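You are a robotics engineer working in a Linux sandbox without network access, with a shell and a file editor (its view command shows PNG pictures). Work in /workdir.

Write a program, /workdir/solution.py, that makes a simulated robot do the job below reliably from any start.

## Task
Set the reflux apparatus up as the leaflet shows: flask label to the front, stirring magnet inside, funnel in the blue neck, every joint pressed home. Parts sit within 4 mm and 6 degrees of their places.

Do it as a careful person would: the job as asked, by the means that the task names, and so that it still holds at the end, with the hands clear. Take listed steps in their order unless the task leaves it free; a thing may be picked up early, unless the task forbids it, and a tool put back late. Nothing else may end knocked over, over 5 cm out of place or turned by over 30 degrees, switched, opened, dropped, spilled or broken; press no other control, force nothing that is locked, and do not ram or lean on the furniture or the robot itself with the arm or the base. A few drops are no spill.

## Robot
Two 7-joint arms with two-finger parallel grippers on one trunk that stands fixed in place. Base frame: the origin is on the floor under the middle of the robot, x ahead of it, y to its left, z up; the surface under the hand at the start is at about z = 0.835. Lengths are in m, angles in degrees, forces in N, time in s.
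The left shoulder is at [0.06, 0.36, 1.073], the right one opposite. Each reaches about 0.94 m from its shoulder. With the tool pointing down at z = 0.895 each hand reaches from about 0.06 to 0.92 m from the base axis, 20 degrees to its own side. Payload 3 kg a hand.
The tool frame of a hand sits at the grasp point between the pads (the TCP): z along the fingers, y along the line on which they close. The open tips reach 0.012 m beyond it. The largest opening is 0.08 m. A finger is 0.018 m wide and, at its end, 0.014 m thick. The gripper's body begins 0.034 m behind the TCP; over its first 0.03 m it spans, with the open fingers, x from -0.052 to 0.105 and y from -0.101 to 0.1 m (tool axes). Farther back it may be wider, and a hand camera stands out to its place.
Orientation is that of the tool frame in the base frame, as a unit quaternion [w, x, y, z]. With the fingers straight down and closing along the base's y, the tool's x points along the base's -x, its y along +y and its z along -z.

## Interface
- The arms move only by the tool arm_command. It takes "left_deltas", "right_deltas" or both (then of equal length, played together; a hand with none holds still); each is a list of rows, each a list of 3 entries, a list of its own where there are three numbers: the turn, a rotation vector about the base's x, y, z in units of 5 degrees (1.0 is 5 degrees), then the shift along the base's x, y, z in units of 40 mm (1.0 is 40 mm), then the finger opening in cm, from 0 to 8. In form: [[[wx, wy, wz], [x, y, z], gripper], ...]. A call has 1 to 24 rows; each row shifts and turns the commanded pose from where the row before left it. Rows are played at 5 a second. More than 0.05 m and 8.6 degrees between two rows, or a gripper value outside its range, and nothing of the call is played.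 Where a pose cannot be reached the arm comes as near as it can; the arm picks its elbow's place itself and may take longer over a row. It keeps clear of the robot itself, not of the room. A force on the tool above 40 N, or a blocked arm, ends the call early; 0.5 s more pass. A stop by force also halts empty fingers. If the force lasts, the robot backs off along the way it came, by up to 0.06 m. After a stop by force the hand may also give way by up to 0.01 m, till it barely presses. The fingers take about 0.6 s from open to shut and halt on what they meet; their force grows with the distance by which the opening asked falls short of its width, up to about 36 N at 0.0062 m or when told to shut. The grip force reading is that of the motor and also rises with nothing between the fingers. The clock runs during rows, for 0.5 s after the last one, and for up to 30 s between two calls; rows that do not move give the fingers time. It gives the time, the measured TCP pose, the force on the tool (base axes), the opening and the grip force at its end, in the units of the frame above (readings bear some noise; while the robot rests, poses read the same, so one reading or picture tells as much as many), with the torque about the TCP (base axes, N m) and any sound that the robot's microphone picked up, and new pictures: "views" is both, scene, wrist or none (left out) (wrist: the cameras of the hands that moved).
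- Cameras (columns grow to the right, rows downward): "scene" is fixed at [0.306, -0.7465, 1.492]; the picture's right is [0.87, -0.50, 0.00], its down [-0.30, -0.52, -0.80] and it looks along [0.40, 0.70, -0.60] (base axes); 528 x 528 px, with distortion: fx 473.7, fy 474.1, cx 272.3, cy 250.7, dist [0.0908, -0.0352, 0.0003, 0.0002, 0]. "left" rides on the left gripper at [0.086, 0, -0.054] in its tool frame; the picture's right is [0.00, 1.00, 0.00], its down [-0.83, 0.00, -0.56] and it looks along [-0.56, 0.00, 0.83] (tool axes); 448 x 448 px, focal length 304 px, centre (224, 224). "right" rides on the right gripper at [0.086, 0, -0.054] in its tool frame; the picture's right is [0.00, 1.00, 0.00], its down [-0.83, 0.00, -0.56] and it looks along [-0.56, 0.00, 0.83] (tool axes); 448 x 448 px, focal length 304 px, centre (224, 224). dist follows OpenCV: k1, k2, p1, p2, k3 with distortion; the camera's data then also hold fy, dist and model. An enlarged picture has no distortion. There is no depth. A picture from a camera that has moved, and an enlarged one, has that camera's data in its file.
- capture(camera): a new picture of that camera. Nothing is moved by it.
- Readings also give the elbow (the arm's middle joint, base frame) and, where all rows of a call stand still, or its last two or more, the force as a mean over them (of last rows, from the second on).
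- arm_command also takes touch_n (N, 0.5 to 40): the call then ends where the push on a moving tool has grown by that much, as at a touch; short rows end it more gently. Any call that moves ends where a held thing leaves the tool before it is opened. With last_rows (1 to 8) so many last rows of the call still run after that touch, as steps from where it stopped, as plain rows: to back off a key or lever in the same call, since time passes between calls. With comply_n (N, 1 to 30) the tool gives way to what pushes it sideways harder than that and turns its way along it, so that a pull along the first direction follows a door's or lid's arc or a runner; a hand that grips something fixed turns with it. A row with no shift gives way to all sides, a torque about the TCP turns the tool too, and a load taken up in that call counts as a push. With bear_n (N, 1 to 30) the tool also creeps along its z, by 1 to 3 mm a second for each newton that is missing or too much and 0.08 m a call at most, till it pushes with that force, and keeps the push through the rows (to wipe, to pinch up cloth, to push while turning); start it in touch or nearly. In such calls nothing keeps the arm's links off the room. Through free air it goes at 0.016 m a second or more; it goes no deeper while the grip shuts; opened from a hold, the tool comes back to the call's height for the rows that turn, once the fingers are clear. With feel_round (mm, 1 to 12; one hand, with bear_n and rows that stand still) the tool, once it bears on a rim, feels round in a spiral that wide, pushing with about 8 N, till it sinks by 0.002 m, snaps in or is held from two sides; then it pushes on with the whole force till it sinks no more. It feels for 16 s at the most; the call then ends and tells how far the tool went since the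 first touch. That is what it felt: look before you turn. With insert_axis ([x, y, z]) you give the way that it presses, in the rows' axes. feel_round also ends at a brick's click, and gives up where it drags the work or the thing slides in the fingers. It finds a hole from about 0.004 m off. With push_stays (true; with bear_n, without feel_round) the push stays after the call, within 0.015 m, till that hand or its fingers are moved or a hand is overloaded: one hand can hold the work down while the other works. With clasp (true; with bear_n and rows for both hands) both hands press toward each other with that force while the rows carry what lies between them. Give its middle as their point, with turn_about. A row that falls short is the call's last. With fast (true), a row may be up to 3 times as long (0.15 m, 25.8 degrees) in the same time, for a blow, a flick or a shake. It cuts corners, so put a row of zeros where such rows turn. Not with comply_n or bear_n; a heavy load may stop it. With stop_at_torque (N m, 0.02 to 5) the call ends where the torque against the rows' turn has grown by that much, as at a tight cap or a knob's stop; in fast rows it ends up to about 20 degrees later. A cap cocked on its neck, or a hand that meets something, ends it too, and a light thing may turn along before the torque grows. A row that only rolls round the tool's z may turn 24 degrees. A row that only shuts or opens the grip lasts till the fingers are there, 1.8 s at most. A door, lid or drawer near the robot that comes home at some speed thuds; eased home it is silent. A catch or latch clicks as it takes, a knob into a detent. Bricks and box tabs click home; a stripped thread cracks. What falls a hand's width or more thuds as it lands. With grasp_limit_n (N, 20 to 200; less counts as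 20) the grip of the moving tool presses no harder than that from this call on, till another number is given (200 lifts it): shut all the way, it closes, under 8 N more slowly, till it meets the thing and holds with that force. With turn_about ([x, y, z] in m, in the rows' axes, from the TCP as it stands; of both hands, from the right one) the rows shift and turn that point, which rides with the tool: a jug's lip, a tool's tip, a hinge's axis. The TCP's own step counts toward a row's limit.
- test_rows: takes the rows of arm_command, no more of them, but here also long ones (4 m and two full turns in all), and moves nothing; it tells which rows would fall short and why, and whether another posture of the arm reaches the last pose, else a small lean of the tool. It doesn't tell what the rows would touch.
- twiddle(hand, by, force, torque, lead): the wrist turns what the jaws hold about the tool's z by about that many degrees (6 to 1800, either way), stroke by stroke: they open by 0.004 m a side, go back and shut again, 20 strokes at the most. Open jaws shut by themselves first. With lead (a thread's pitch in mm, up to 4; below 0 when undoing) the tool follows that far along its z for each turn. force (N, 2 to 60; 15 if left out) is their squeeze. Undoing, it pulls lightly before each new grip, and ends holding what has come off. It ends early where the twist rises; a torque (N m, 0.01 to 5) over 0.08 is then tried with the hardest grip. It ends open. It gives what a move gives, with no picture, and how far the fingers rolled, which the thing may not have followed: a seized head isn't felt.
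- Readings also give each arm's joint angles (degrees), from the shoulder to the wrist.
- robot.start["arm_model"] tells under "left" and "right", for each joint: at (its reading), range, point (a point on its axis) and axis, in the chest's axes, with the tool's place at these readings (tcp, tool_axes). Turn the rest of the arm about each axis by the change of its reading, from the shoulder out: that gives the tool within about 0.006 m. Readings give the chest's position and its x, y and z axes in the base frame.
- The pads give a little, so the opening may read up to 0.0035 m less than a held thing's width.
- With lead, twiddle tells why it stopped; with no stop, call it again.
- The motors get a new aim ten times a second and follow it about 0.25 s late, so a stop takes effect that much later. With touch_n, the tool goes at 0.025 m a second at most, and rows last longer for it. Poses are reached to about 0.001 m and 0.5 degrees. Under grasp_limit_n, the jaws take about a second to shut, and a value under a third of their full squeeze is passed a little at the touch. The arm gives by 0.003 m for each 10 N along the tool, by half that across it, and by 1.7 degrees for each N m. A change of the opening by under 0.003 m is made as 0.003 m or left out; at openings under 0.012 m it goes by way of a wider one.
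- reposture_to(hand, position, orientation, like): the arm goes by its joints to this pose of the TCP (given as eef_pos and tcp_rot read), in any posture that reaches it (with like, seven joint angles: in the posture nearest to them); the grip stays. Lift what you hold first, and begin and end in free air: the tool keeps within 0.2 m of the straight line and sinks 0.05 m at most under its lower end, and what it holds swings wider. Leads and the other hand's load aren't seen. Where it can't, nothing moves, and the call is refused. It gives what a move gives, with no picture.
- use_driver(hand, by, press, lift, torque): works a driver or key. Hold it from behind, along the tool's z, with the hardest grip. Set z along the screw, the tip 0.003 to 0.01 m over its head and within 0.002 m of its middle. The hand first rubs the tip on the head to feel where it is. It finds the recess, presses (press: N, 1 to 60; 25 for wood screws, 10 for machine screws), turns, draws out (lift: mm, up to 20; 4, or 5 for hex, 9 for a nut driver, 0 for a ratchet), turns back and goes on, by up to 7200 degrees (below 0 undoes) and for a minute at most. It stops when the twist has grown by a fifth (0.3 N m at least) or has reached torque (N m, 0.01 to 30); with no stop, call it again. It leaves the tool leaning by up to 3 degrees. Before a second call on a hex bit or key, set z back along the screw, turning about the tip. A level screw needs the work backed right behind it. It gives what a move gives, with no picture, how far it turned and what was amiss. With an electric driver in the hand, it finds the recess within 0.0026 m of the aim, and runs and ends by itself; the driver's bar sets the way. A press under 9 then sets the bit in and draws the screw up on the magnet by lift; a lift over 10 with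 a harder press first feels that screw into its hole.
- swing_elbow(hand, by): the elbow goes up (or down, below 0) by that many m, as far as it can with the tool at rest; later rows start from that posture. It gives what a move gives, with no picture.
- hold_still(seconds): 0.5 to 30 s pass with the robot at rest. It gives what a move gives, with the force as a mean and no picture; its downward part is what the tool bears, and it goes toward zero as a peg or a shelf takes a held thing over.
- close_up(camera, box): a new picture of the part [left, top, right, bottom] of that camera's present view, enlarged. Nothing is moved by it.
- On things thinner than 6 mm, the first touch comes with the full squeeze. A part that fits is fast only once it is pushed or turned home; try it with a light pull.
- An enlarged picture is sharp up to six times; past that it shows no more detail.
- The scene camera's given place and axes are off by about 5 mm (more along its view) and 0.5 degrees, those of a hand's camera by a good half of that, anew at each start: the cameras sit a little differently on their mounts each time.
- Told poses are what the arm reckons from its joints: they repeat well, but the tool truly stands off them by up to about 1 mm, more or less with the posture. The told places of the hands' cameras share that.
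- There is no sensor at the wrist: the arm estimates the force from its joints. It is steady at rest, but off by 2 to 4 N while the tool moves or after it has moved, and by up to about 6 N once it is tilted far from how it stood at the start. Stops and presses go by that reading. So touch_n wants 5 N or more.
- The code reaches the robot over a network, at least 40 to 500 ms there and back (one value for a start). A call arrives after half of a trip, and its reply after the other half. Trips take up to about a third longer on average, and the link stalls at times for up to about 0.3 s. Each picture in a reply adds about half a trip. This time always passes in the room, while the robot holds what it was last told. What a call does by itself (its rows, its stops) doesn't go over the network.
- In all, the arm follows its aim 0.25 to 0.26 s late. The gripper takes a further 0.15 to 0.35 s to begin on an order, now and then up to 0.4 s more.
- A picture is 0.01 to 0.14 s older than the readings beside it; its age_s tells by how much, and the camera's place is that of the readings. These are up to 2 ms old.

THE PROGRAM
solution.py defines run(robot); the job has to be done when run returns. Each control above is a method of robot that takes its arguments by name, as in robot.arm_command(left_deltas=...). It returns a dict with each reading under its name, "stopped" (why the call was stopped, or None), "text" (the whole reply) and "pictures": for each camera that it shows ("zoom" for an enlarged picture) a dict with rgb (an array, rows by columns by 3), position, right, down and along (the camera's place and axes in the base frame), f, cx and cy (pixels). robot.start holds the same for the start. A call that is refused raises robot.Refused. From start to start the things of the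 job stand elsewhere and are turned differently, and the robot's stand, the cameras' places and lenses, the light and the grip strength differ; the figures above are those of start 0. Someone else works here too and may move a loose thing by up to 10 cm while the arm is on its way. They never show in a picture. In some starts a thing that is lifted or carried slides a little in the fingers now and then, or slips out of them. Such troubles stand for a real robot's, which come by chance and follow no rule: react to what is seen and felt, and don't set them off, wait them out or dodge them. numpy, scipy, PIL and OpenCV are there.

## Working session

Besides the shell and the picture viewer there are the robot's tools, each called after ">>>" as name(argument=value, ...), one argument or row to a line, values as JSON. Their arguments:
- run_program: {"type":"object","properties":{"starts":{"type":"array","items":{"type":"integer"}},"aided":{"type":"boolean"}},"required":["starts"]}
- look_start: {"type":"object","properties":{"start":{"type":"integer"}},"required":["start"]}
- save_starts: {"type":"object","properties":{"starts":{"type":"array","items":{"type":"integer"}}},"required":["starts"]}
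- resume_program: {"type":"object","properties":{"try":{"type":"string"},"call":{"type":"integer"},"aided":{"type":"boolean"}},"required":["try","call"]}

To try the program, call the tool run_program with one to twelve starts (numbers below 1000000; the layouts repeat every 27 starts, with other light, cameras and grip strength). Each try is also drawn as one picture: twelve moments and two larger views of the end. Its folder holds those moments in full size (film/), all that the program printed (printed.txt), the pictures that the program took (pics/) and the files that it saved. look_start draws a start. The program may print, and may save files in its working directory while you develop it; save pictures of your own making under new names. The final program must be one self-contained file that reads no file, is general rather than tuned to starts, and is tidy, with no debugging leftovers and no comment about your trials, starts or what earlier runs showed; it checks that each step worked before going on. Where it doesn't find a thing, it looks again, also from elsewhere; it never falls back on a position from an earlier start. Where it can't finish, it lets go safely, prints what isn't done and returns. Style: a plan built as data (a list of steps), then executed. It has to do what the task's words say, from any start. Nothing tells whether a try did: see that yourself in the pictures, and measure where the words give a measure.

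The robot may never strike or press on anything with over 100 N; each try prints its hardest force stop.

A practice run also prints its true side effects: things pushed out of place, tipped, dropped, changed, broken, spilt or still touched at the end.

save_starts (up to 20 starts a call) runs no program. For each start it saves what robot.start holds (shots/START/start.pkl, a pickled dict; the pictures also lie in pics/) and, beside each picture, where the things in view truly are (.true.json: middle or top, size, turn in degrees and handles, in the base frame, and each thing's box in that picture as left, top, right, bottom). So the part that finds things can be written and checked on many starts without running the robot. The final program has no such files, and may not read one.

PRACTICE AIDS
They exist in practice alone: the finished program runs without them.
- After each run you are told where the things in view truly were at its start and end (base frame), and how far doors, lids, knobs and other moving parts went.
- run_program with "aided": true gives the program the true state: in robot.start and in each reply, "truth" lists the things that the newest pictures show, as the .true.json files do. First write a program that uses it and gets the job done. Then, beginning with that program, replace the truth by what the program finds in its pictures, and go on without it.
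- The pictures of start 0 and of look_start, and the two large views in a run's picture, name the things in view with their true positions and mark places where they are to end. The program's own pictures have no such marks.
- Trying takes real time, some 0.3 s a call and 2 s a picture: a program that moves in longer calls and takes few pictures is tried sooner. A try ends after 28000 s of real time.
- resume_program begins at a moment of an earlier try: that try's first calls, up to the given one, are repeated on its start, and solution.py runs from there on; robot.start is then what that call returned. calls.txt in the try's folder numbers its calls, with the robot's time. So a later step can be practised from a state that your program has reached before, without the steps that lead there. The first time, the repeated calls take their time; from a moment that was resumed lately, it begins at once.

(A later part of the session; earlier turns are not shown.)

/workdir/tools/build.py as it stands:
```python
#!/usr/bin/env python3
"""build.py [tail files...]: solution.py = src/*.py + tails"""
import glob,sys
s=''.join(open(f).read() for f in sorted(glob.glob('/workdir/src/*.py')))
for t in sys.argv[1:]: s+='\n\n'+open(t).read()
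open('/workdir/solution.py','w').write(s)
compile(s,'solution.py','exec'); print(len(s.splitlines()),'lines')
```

View /tmp/m.png

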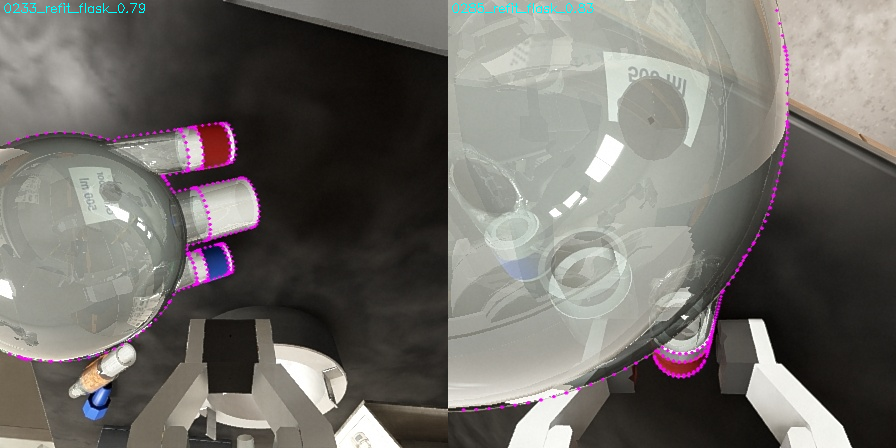

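```bash
cd /workdir && wc -l src/*.py && rm -f resume.txt && python3 tools/build.py exp/tail.py && python3 -c "import ast;ast.parse(open('solution.py').read())"
```

```text
   290 src/a_geom.py
   209 src/b_parts.py
   265 src/c_fit.py
   416 src/d_find.py
   122 src/e_arm.py
   101 src/f_world.py
   425 src/g_plan.py
   160 src/h_rig.py
   259 src/i_bench.py
   459 src/j_job.py
  2706 total
2804 lines
```

```bash
cd /workdir && cat src/j_job.py
```

```text
# ---------------------------------------------------------------- the job

GATE = 15 * MM
TOUCH, PRESS, LEAN = 8.0, 30.0, 0.6
UNLOCKED = ("block", "dial", "magnet")
NECKS = (("flask", "condenser"), ("thermometer", "sleeve", "adaptor"), ("flask", "condenser"), ("stopper", "funnel"),
         ("bung", "drying tube", "condenser", "flask"))
HOPS = np.vstack([np.zeros(3), turn(EZ, [0, 180, 60, 240, 120, 300]) @ EX * 1.2 * MM])


def seat_in(world, name):
    """Where a part belongs; for the magnet, where it is let go."""
    front = world.pose("block" if name in ("flask", "dial") else "flask")[:3, 0]
    return frame(axes_from(EZ, front) @ turn(EX, 90 * (name == "magnet")),
                 apply(world.pose(PARTS[name].host), PARTS[name].seat[:3, 3]))


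class Job(Bench):
    """The handling of the parts."""

    def __init__(self, robot):
        super().__init__(robot)
        self.site = None
        self.troubles = collections.Counter()
        self.failed = []

    def creep(self, hand, goal, slack):
        """Move gently to a pose. Gives whether the tool came within the slack of it before it touched anything."""
        reply = self.rig.move(hand, goal, 0.01, gently=6 * MM, touch_n=TOUCH)
        return not reply["stopped"] or separation(self.rig.tool(hand), goal)[0] < slack

    def descend(self, hand, name, goal, slack=4 * MM):
        """Creep from the present pose to one at a part; where something is in the way, go back."""
        start = self.rig.aim[hand]
        if not self.creep(hand, goal, slack):
            self.rig.move(hand, start)
            self.lost.add(name)
            raise Trouble(f"something is in the way at the {name}")

    def take(self, name, hold):
        """Pick a part up."""
        hand, before = hold.hand, self.world.pose(name)
        self.failed.append(hold.tool)
        self.park(OTHER[hand])
        self.rig.grip(hand, hold.opening)
        self.go(hand, shifted(hold.tool, hold.away), hold.q)
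        views = self.confirm(hand, name)
        for share in (0.45, 0):
            T = self.world.pose(name)
            tool = carried(name, before, T) @ hold.tool
            grasp = only(inverse(T) @ tool, hold.width)
            hover = shifted(tool, hold.away)
            if angle_between(before[:3, 2], T[:3, 2]) > 30 or not self.planner.holds(
                    name, T, grasp, self.world, hold.rise, [hand], -0.3 * MM):
                self.rig.move(hand, shifted(hold.tool, hold.away))
                raise Replan
            if share:
                if separation(hover, self.rig.aim[hand])[0] > 2 * MM:
                    self.rig.move(hand, hover)
                self.rig.move(hand, shifted(tool, share * hold.away), rest=1)
                self.confirm(hand, name, earlier=views)
        self.descend(hand, name, tool)
        try:
            self.confirm(hand, name, 1.5 * MM)
            if np.linalg.norm(apply(inverse(self.world.pose(name)) @ T, PARTS[name].shape.middle) - PARTS[name].shape.middle) > 5 * MM:
                raise Trouble(f"the {name} has moved")
            width = self.rig.grip(hand, 0, grasp_limit_n=200)
            if not 1.5 * MM < width < hold.width + 4 * MM:
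                self.lost.add(name)
                raise Trouble(f"the fingers missed the {name}")
        except Trouble:
            self.rig.grip(hand, hold.opening)
            self.rig.move(hand, hover)
            raise
        self.held = Held(hand, name, squeezed(inverse(T) @ self.rig.tool(hand)), width + 2 * MM)
        del self.world.things[name]
        self.rig.move(hand, shifted(self.rig.aim[hand], hold.rise * EZ), 0.01, rest=1)
        self.check_grip()
        self.failed.pop()
        if name not in SOFT:
            self.fit_held([self.look_at(hand, name, self.held_pose())])

    def check_grip(self):
        """See that the held part is still between the fingers; else it is lost."""
        if self.held and self.rig.width(self.held.hand) < 0.5 * self.held.width - 1.5 * MM + 1.5 * MM * (self.held.width < 0.01):
            name, T = self.held.name, self.held_pose()
            self.held = None
            self.world.put(name, shifted(T, (TABLE - apply(T, PARTS[name].shape.skin(0.008))[:, 2].min()) * EZ))
            self.lost.add(name)
            raise Trouble(f"the {name} has slipped out of the fingers")

    def let_go(self, hold, T):
        """Open the fingers at a part's new pose and draw the hand away."""
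        hand, name = self.held.hand, self.held.name
        self.rig.relax(hand)
        self.rig.grip(hand, hold.opening)
        self.held = None
        self.world.put(name, T)
        self.rig.move(hand, shifted(self.rig.aim[hand], hold.away), 0.01)

    def ways_to(self, T, rise):
        """The ways to bring the held part to a pose, or to one that is like it."""
        hand, name, grasp, width = self.held
        return self.planner.holds(name, T, as_held(name, grasp, width), self.world, rise, [hand], -0.5 * MM)

    def put_down(self, spot=None, zones=()):
        """Lay the held part on the counter: at this pose if it can be, else wherever there is room."""
        hand, name = self.held.hand, self.held.name
        self.park(OTHER[hand])
        spots = [pose for pose, _ in self.planner.spots(name, self.held_pose(), self.world.joined(dict(zones)), [hand])]
        for T in spots if spot is None else [spot, *spots]:
            for hold in self.ways_to(shifted(T, 1.5 * MM * EZ), 0.05)[:1]:
                self.go(hand, shifted(hold.tool, 0.05 * EZ), hold.q)
                self.check_grip()
                self.creep(hand, shifted(hold.tool, -1.5 * MM * EZ), 0)
                self.let_go(hold, T)
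                with contextlib.suppress(Trouble):
                    self.confirm(hand, name, 5 * MM)
                return self.find_lost()
        raise Trouble(f"there is no room to put the {name} down")

    def nudge(self, name, stroke):
        """Press the shut fingertips on a lying part and slide it along."""
        hand, first = stroke.hand, stroke.tools[0]
        self.park(OTHER[hand])
        self.rig.grip(hand, 0)
        self.go(hand, backed(first, HOVER), stroke.q)
        before = self.world.pose(name)
        self.confirm(hand, name)
        T = self.world.pose(name)
        if angle_between(before[:3, 2], T[:3, 2]) > 8:
            raise Replan
        offset = (self.middle(name) - apply(before, PARTS[name].shape.middle)) * (1, 1, 0)
        self.rig.move(hand, backed(shifted(first, offset), 0.03))
        self.descend(hand, name, shifted(first, offset), 8 * MM)
        offset[2] = max(self.rig.aim[hand][2, 3] - first[2, 3], 0) - 4 * MM
        for tool in corners(stroke.tools):
            if self.rig.move(hand, shifted(tool, offset), 0.008, touch_n=15)["stopped"]:
                break
        self.world.put(name, frame(p=offset * (1, 1, 0)) @ tool @ inverse(first) @ before)
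        self.rig.move(hand, backed(self.rig.aim[hand], HOVER), 0.01)
        with contextlib.suppress(Trouble):
            self.confirm(hand, name, 5 * MM)
        self.find_lost()

    def future(self, name):
        """The world as it will be when it is a part's turn."""
        world = self.world.plus("block", self.world.pose("block") if self.site is None else self.site)
        for other in itertools.takewhile(lambda part: part != name, ORDER):
            if other not in self.tower:
                world.put(other, seat_in(world, other))
        return world

    def picks(self, name, T, spare=False):
        """The ways to pick a part up; those cost more that are like one that has failed."""
        holds = self.planner.picks(name, T, self.world, grasps_of(name, spare))
        offsets = [[separation(hold.tool, tool) for tool in self.failed] for hold in holds]
        return cheapest_first(holds, [sum(0.7 * ramp(angle, 60, 10) for gap, angle in row if gap < 0.02) for row in offsets])

    def fetch(self, name, aside=False, zones=(), waiting=()):
        """Take a part in a grasp that suits its seat, or just move it aside, to a free spot outside of the zones.

        A part that the fingers cannot get at is slid into the open, or its neighbours are moved away.
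        """
        for _ in range(10):
            with contextlib.suppress(Replan):
                T, future = upright_roll(name, self.world.pose(name)), self.future(name)
                seats = self.planner.holds(name, seat_in(future, name), grasps_of(name), future, PARTS[name].dip + GATE)
                picks = self.picks(name, T)
                pair = None if aside else best_pair(picks, seats)
                if pair and pair[0].cost + pair[1].cost < 2.6:
                    return self.take(name, pair[0])
                if not picks and abs(T[2, 2]) < 0.7 and name not in ("flask", "dial"):
                    stroke = self.planner.nudge(name, T, self.world)
                    if stroke and stroke.worth > 1:
                        self.nudge(name, stroke)
                        continue
                picks = picks or self.picks(name, T, True)
                cost, hold, spot = self.planner.relay(name, T, picks, seats, self.world, future, dict(zones))
                if pair and pair[0].cost + pair[1].cost < cost + 1.5:
                    return self.take(name, pair[0])
                if hold is None:
                    self.make_room(name, zones, waiting)
                    continue
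                self.take(name, hold)
                self.put_down(spot, zones)
                if aside:
                    return
        raise Trouble(f"the {name} cannot be taken in a fitting grasp")

    def make_room(self, name, zones, waiting):
        """Move the neighbour that hems a part in most, or else slide the part as far as it goes."""
        top = self.middle(name) + np.outer([0, 0.05, 0.1], EZ)
        gaps = {other: self.world.only(other).clearance(top, np.array([0.03, 0.08, 0.08]), 0.1)
                for other in self.loose() if other not in (name, *waiting)}
        if gaps and min(gaps.values()) < 0.05 and len(waiting) < 2:
            zones = {**dict(zones), "round the " + name: (Balls(top[:1], np.array([0.12])), np.eye(4))}
            return self.fetch(min(gaps, key=gaps.get), True, zones, (*waiting, name))
        stroke = self.planner.nudge(name, self.world.pose(name), self.world)
        if stroke is None:
            self.lost.add(name)
            raise Trouble(f"the fingers cannot get at the {name}")
        self.nudge(name, stroke)

    def seat_for_held(self):
        """The held part's seat; a part that has no front may stay turned as it is."""
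        seat = seat_in(self.world, self.held.name)
        roll = angle_about(seat[:3, 2], seat[:3, 0], self.held_pose()[:3, 0])
        return seat @ frame(turn(EZ, roll * (PARTS[self.held.name].period != 360)))

    def line_up(self, name):
        """Bring the held part over its host, and set it right by the other hand's camera. Gives its hold at the seat."""
        hand, rise = self.held.hand, PARTS[name].dip + GATE
        ways = self.ways_to(seat_in(self.world, name), rise)
        if not ways:
            self.put_down()
            raise Replan
        hold = ways[0]
        self.park(OTHER[hand])
        self.go(hand, shifted(hold.tool, rise * EZ), hold.q)
        self.check_grip()
        self.rig.grip(OTHER[hand], OPEN)
        for stations in self.stations(name, self.held_pose(), self.mouth(name)):
            with contextlib.suppress(NoWay):
                for _ in range(4):
                    if not self.observe(name, stations, self.mouth(name)):
                        break
                    stations.reverse()
                    seat = self.seat_for_held()
                    ways = self.planner.holds(name, seat, only(self.held.grasp, self.held.width), self.world, rise, [hand], -MM)
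                    distance, angle = separation(self.held_pose(), shifted(seat, rise * EZ))
                    if not ways or angle > 25:
                        raise Replan
                    hold = ways[0]
                    self.rig.move(hand, shifted(hold.tool, rise * EZ), 0.01, rest=1)
                    if distance < 4 * MM and angle < 3:
                        return hold
        return hold

    def mouth(self, name):
        """The middle of the opening that takes a part."""
        return seat_in(self.world, name)[:3, 3] + (PARTS[name].dip - 0.012 * (name == "magnet")) * EZ

    def open_joints(self):
        """How many of the tower's joints have not snapped home, or have popped since."""
        return sum(name not in UNLOCKED for name in self.tower) - self.rig.snaps + self.rig.pops

    def insert(self, hold):
        """Find the mouth with the held part's tip, and lower it onto its seat. Gives the force that the tool bears idle."""
        hand, name = self.held.hand, self.held.name
        gate, dip = self.rig.aim[hand], PARTS[name].dip
        for hop in HOPS:
            self.rig.sink(hand, shifted(hold.tool, hop + (dip + 2 * MM) * EZ), inverse(self.held.grasp)[:3, 3])
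            home, idle, stalls = self.rig.tool(hand), self.rig.force(hand), 0
            for _ in range(12):
                left, push = self.rig.tool(hand)[2, 3] - hold.tool[2, 3], self.rig.force(hand)[2] - idle[2]
                entered = left < dip - 3 * MM
                if left < 2.5 * MM or (entered and left < 6 * MM and (push > 4 or stalls)):
                    return idle
                if stalls > 2 * entered:
                    break
                drop = left - MM if left < 0.012 else min(left - 6 * MM, 0.04)
                stalls += bool(self.rig.give_way(hand, home, idle, drop, touch_n=TOUCH)["stopped"])
                self.check_grip()
            if entered:
                break
        self.rig.move(hand, gate, 0.01)
        raise Trouble(f"the {name} does not go into the {PARTS[name].host}")

    def press(self, hand, idle, joints):
        """Push down, harder and harder, till so many joints have snapped home, and ease off.

        Over a side neck the push leans toward the flask's foot, and it ends at the first sound.
        """
        rig = self.rig
        home, start, snaps, pops = rig.tool(hand), rig.force(hand), rig.snaps, rig.pops
        foot = seat_in(self.world, "flask")[:3, 3] - home[:3, 3]
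        aside = np.hypot(*foot[:2]) > 0.02
        for _ in range(26):
            push, slid = rig.force(hand)[2] - idle[2], home[2, 3] - rig.tool(hand)[2, 3]
            if rig.pops > pops or rig.snaps >= snaps + (1 if aside else joints) or push > PRESS - 4 * aside or slid > 0.01:
                break
            lean = aside * LEAN * (push + 2) * foot / -foot[2]
            if rig.give_way(hand, home, start - lean, (2 if push < 9 else 1.3) * MM)["stopped"]:
                break
        rig.relax(hand)

    def install(self, name):
        """Fetch a part and press it home in its host."""
        if not self.held:
            self.fetch(name)
        hand, hold = self.held.hand, self.line_up(name)
        gate, snaps, joints = self.rig.aim[hand], self.rig.snaps, self.open_joints() + 1
        idle = self.insert(hold)
        if name not in UNLOCKED and self.rig.snaps == snaps:
            self.press(hand, idle, joints)
            if self.rig.snaps == snaps and self.troubles["snap", name] < 2:
                self.troubles["snap", name] += 1
                self.rig.move(hand, gate, 0.01)
                raise Trouble(f"the {name} does not snap home")
        self.let_go(hold, shifted(self.seat_for_held(), -0.14 * EZ * (name == "magnet")))
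        self.tower.append(name)
        with contextlib.suppress(Trouble):
            self.secure()

    def secure(self):
        """While a joint is open, press each neck again; the middle one first, so that the flask stands fast."""
        for names in NECKS:
            if self.open_joints() > 0 and not any(map(self.press_again, names)) and "flask" in names:
                break
        if self.open_joints() > 0:
            raise Trouble("a joint is still open")

    def press_again(self, name):
        """Take hold of a part of the tower and press it down. Gives whether the fingers could get at it."""
        if name not in self.tower:
            return False
        holds = self.planner.holds(name, self.world.pose(name), grasps_of(name), self.world, 0.01)
        for hold in [hold for hold in holds if np.hypot(*hold.grasp[:2, 3]) < 0.02][:1]:
            hand = hold.hand
            self.park(OTHER[hand])
            self.rig.grip(hand, hold.opening)
            self.go(hand, shifted(hold.tool, hold.away), hold.q)
            arrived = self.creep(hand, hold.tool, 2 * MM)
            if arrived:
                self.rig.grip(hand, 0, grasp_limit_n=200)
                self.press(hand, self.rig.force(hand), self.open_joints())
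                self.rig.grip(hand, hold.opening)
            self.rig.move(hand, shifted(hold.tool, hold.away), 0.01)
            return arrived
        return False

    def block_goal(self):
        """The place for the block, its front toward the robot, for which the fewest parts have to be moved first.

        Gives its pose, the zones to keep free and the parts that lie in its way or that the tower would hem in.
        """
        start, room = self.world.pose("block")[:3, 3], self.world.pose("racks")[:3, 3]
        order = [name for name in ORDER if name in self.loose()]
        picks = {name: self.planner.picks(name, self.world.pose(name), self.world.without("block", *order[:k]))
                 for k, name in enumerate(order)}
        options = []
        for X, Y in grid(0.01, 0.15, 0.24, 0.37, 0.02):
            goal = frame(turn(EZ, 180), room + (X, Y, 0))
            lane = np.linspace(start, goal[:3, 3], 12) + 0.02 * EZ
            zones = {"lane": (Balls(lane, np.r_[np.full(11, 0.095), 0.11]), np.eye(4))}
            tower, blockers = World().plus("block", goal), []
            for name in ORDER:
                if name in picks:
                    skin = apply(self.world.pose(name), PARTS[name].shape.skin(0.008))
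                    roomy = np.linalg.norm(skin - lane[-1], axis=1).min() > 0.17
                    if World(zones).clearance(skin) < 0 or not (self.planner.any_free(picks[name], tower) if picks[name] else roomy):
                        blockers.append(name)
                tower.put(name, seat_in(tower, name))
            tight = self.world.only("racks", "leaflet").clearance(lane[3:], 0.075) < 0
            options.append((len(blockers) + 5 * tight + 8 * abs(goal[0, 3] - 0.68) + 4 * abs(goal[1, 3]), goal, zones, blockers))
        return min(options, key=lambda option: option[0])[1:]

    def set_up(self, name):
        """Clear the way, and drag the block by its rim to where both hands can work on it."""
        self.site, zones, blockers = self.block_goal()
        for blocker in blockers:
            self.fetch(blocker, True, zones)
        for _ in range(6):
            distance, angle = separation(self.world.pose(name), self.site)
            if distance < 0.02 and angle < 2.5:
                self.site = None
                return
            with contextlib.suppress(Replan):
                self.drag(name, self.planner.haul(self.world.pose(name), self.site, self.world))
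        raise Trouble("the block does not come to its place")

    def drag(self, name, stroke):
        if stroke is None:
            raise Trouble("the block cannot be moved")
        hand, before = stroke.hand, self.world.pose(name)
        self.park(OTHER[hand])
        self.rig.grip(hand, RIM_OPENING)
        self.go(hand, backed(stroke.tools[0], HOVER), stroke.q)
        self.confirm(hand, name)
        if separation(before, self.world.pose(name))[0] > 4 * MM:
            raise Replan
        self.descend(hand, name, stroke.tools[0])
        try:
            self.confirm(hand, name)
            if not 0.012 < self.rig.grip(hand, 0, grasp_limit_n=28) < 0.03:
                self.lost.add(name)
                raise Trouble("the fingers missed the block's rim")
            for tool in stroke.tools[[0, -1]]:
                self.rig.move(hand, shifted(tool, -3 * MM * EZ), 0.008)
            moved = self.rig.tool(hand) @ inverse(stroke.tools[0]) @ before
            self.put(name, frame(axes_from(EZ, moved[:3, 0]), (*moved[:2, 3], before[2, 3])))
        finally:
            self.rig.relax(hand)
            self.rig.grip(hand, RIM_OPENING)
            self.rig.move(hand, backed(self.rig.aim[hand], HOVER))
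        self.confirm(hand, name, 5 * MM)

    def attempt(self, step):
        """Carry a step out, starting over after each trouble. Gives the last trouble if it was not done."""
        for _ in range(8):
            try:
                self.check_grip()
                if self.held and self.held.name != step.part:
                    self.put_down()
                if step.part:
                    self.find(step.part)
                return step.action(self, *filter(None, [step.part]))
            except Trouble as trouble:
                last = trouble
        return last

    def withdraw(self):
        """Put down what is held, and take the hands away."""
        with contextlib.suppress(Trouble):
            self.check_grip()
            if self.held:
                self.put_down()
        if self.held:
            hand = self.held.hand
            self.creep(hand, shifted(self.rig.aim[hand], (TABLE - self.rig.aim[hand][2, 3]) * EZ), 0)
            self.rig.grip(hand, self.held.width + WIDE)
            self.rig.move(hand, backed(self.rig.aim[hand], HOVER), 0.01)
            self.held = None
        for hand in HANDS:
            with contextlib.suppress(Trouble):
                self.park(hand)


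Step = collections.namedtuple("Step", "text action part")
PLAN = [
    Step("find the parts", Job.survey, None),
    Step("set the heating block up", Job.set_up, "block"),
    Step("flask into the block, label to the front", Job.install, "flask"),
    Step("dial thermometer into the block's well", Job.install, "dial"),
    Step("stirring magnet into the flask", Job.install, "magnet"),
    Step("adaptor into the red neck", Job.install, "adaptor"),
    Step("sleeve onto the adaptor", Job.install, "sleeve"),
    Step("stem thermometer through the sleeve", Job.install, "thermometer"),
    Step("funnel into the blue neck", Job.install, "funnel"),
    Step("stopper into the funnel", Job.install, "stopper"),
    Step("condenser into the middle neck", Job.install, "condenser"),
    Step("drying tube onto the condenser", Job.install, "drying tube"),
    Step("bung into the drying tube", Job.install, "bung"),
    Step("every joint pressed home", Job.secure, None),
]
ORDER = [step.part for step in PLAN if step.action is Job.install]


def run(robot):
    job = Job(robot)
    for k, step in enumerate(PLAN):
        trouble = job.attempt(step)
        if trouble:
            print(f"Not done, because {trouble}: " + "; ".join(step.text for step in PLAN[k:]))
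            break
    job.withdraw()
```

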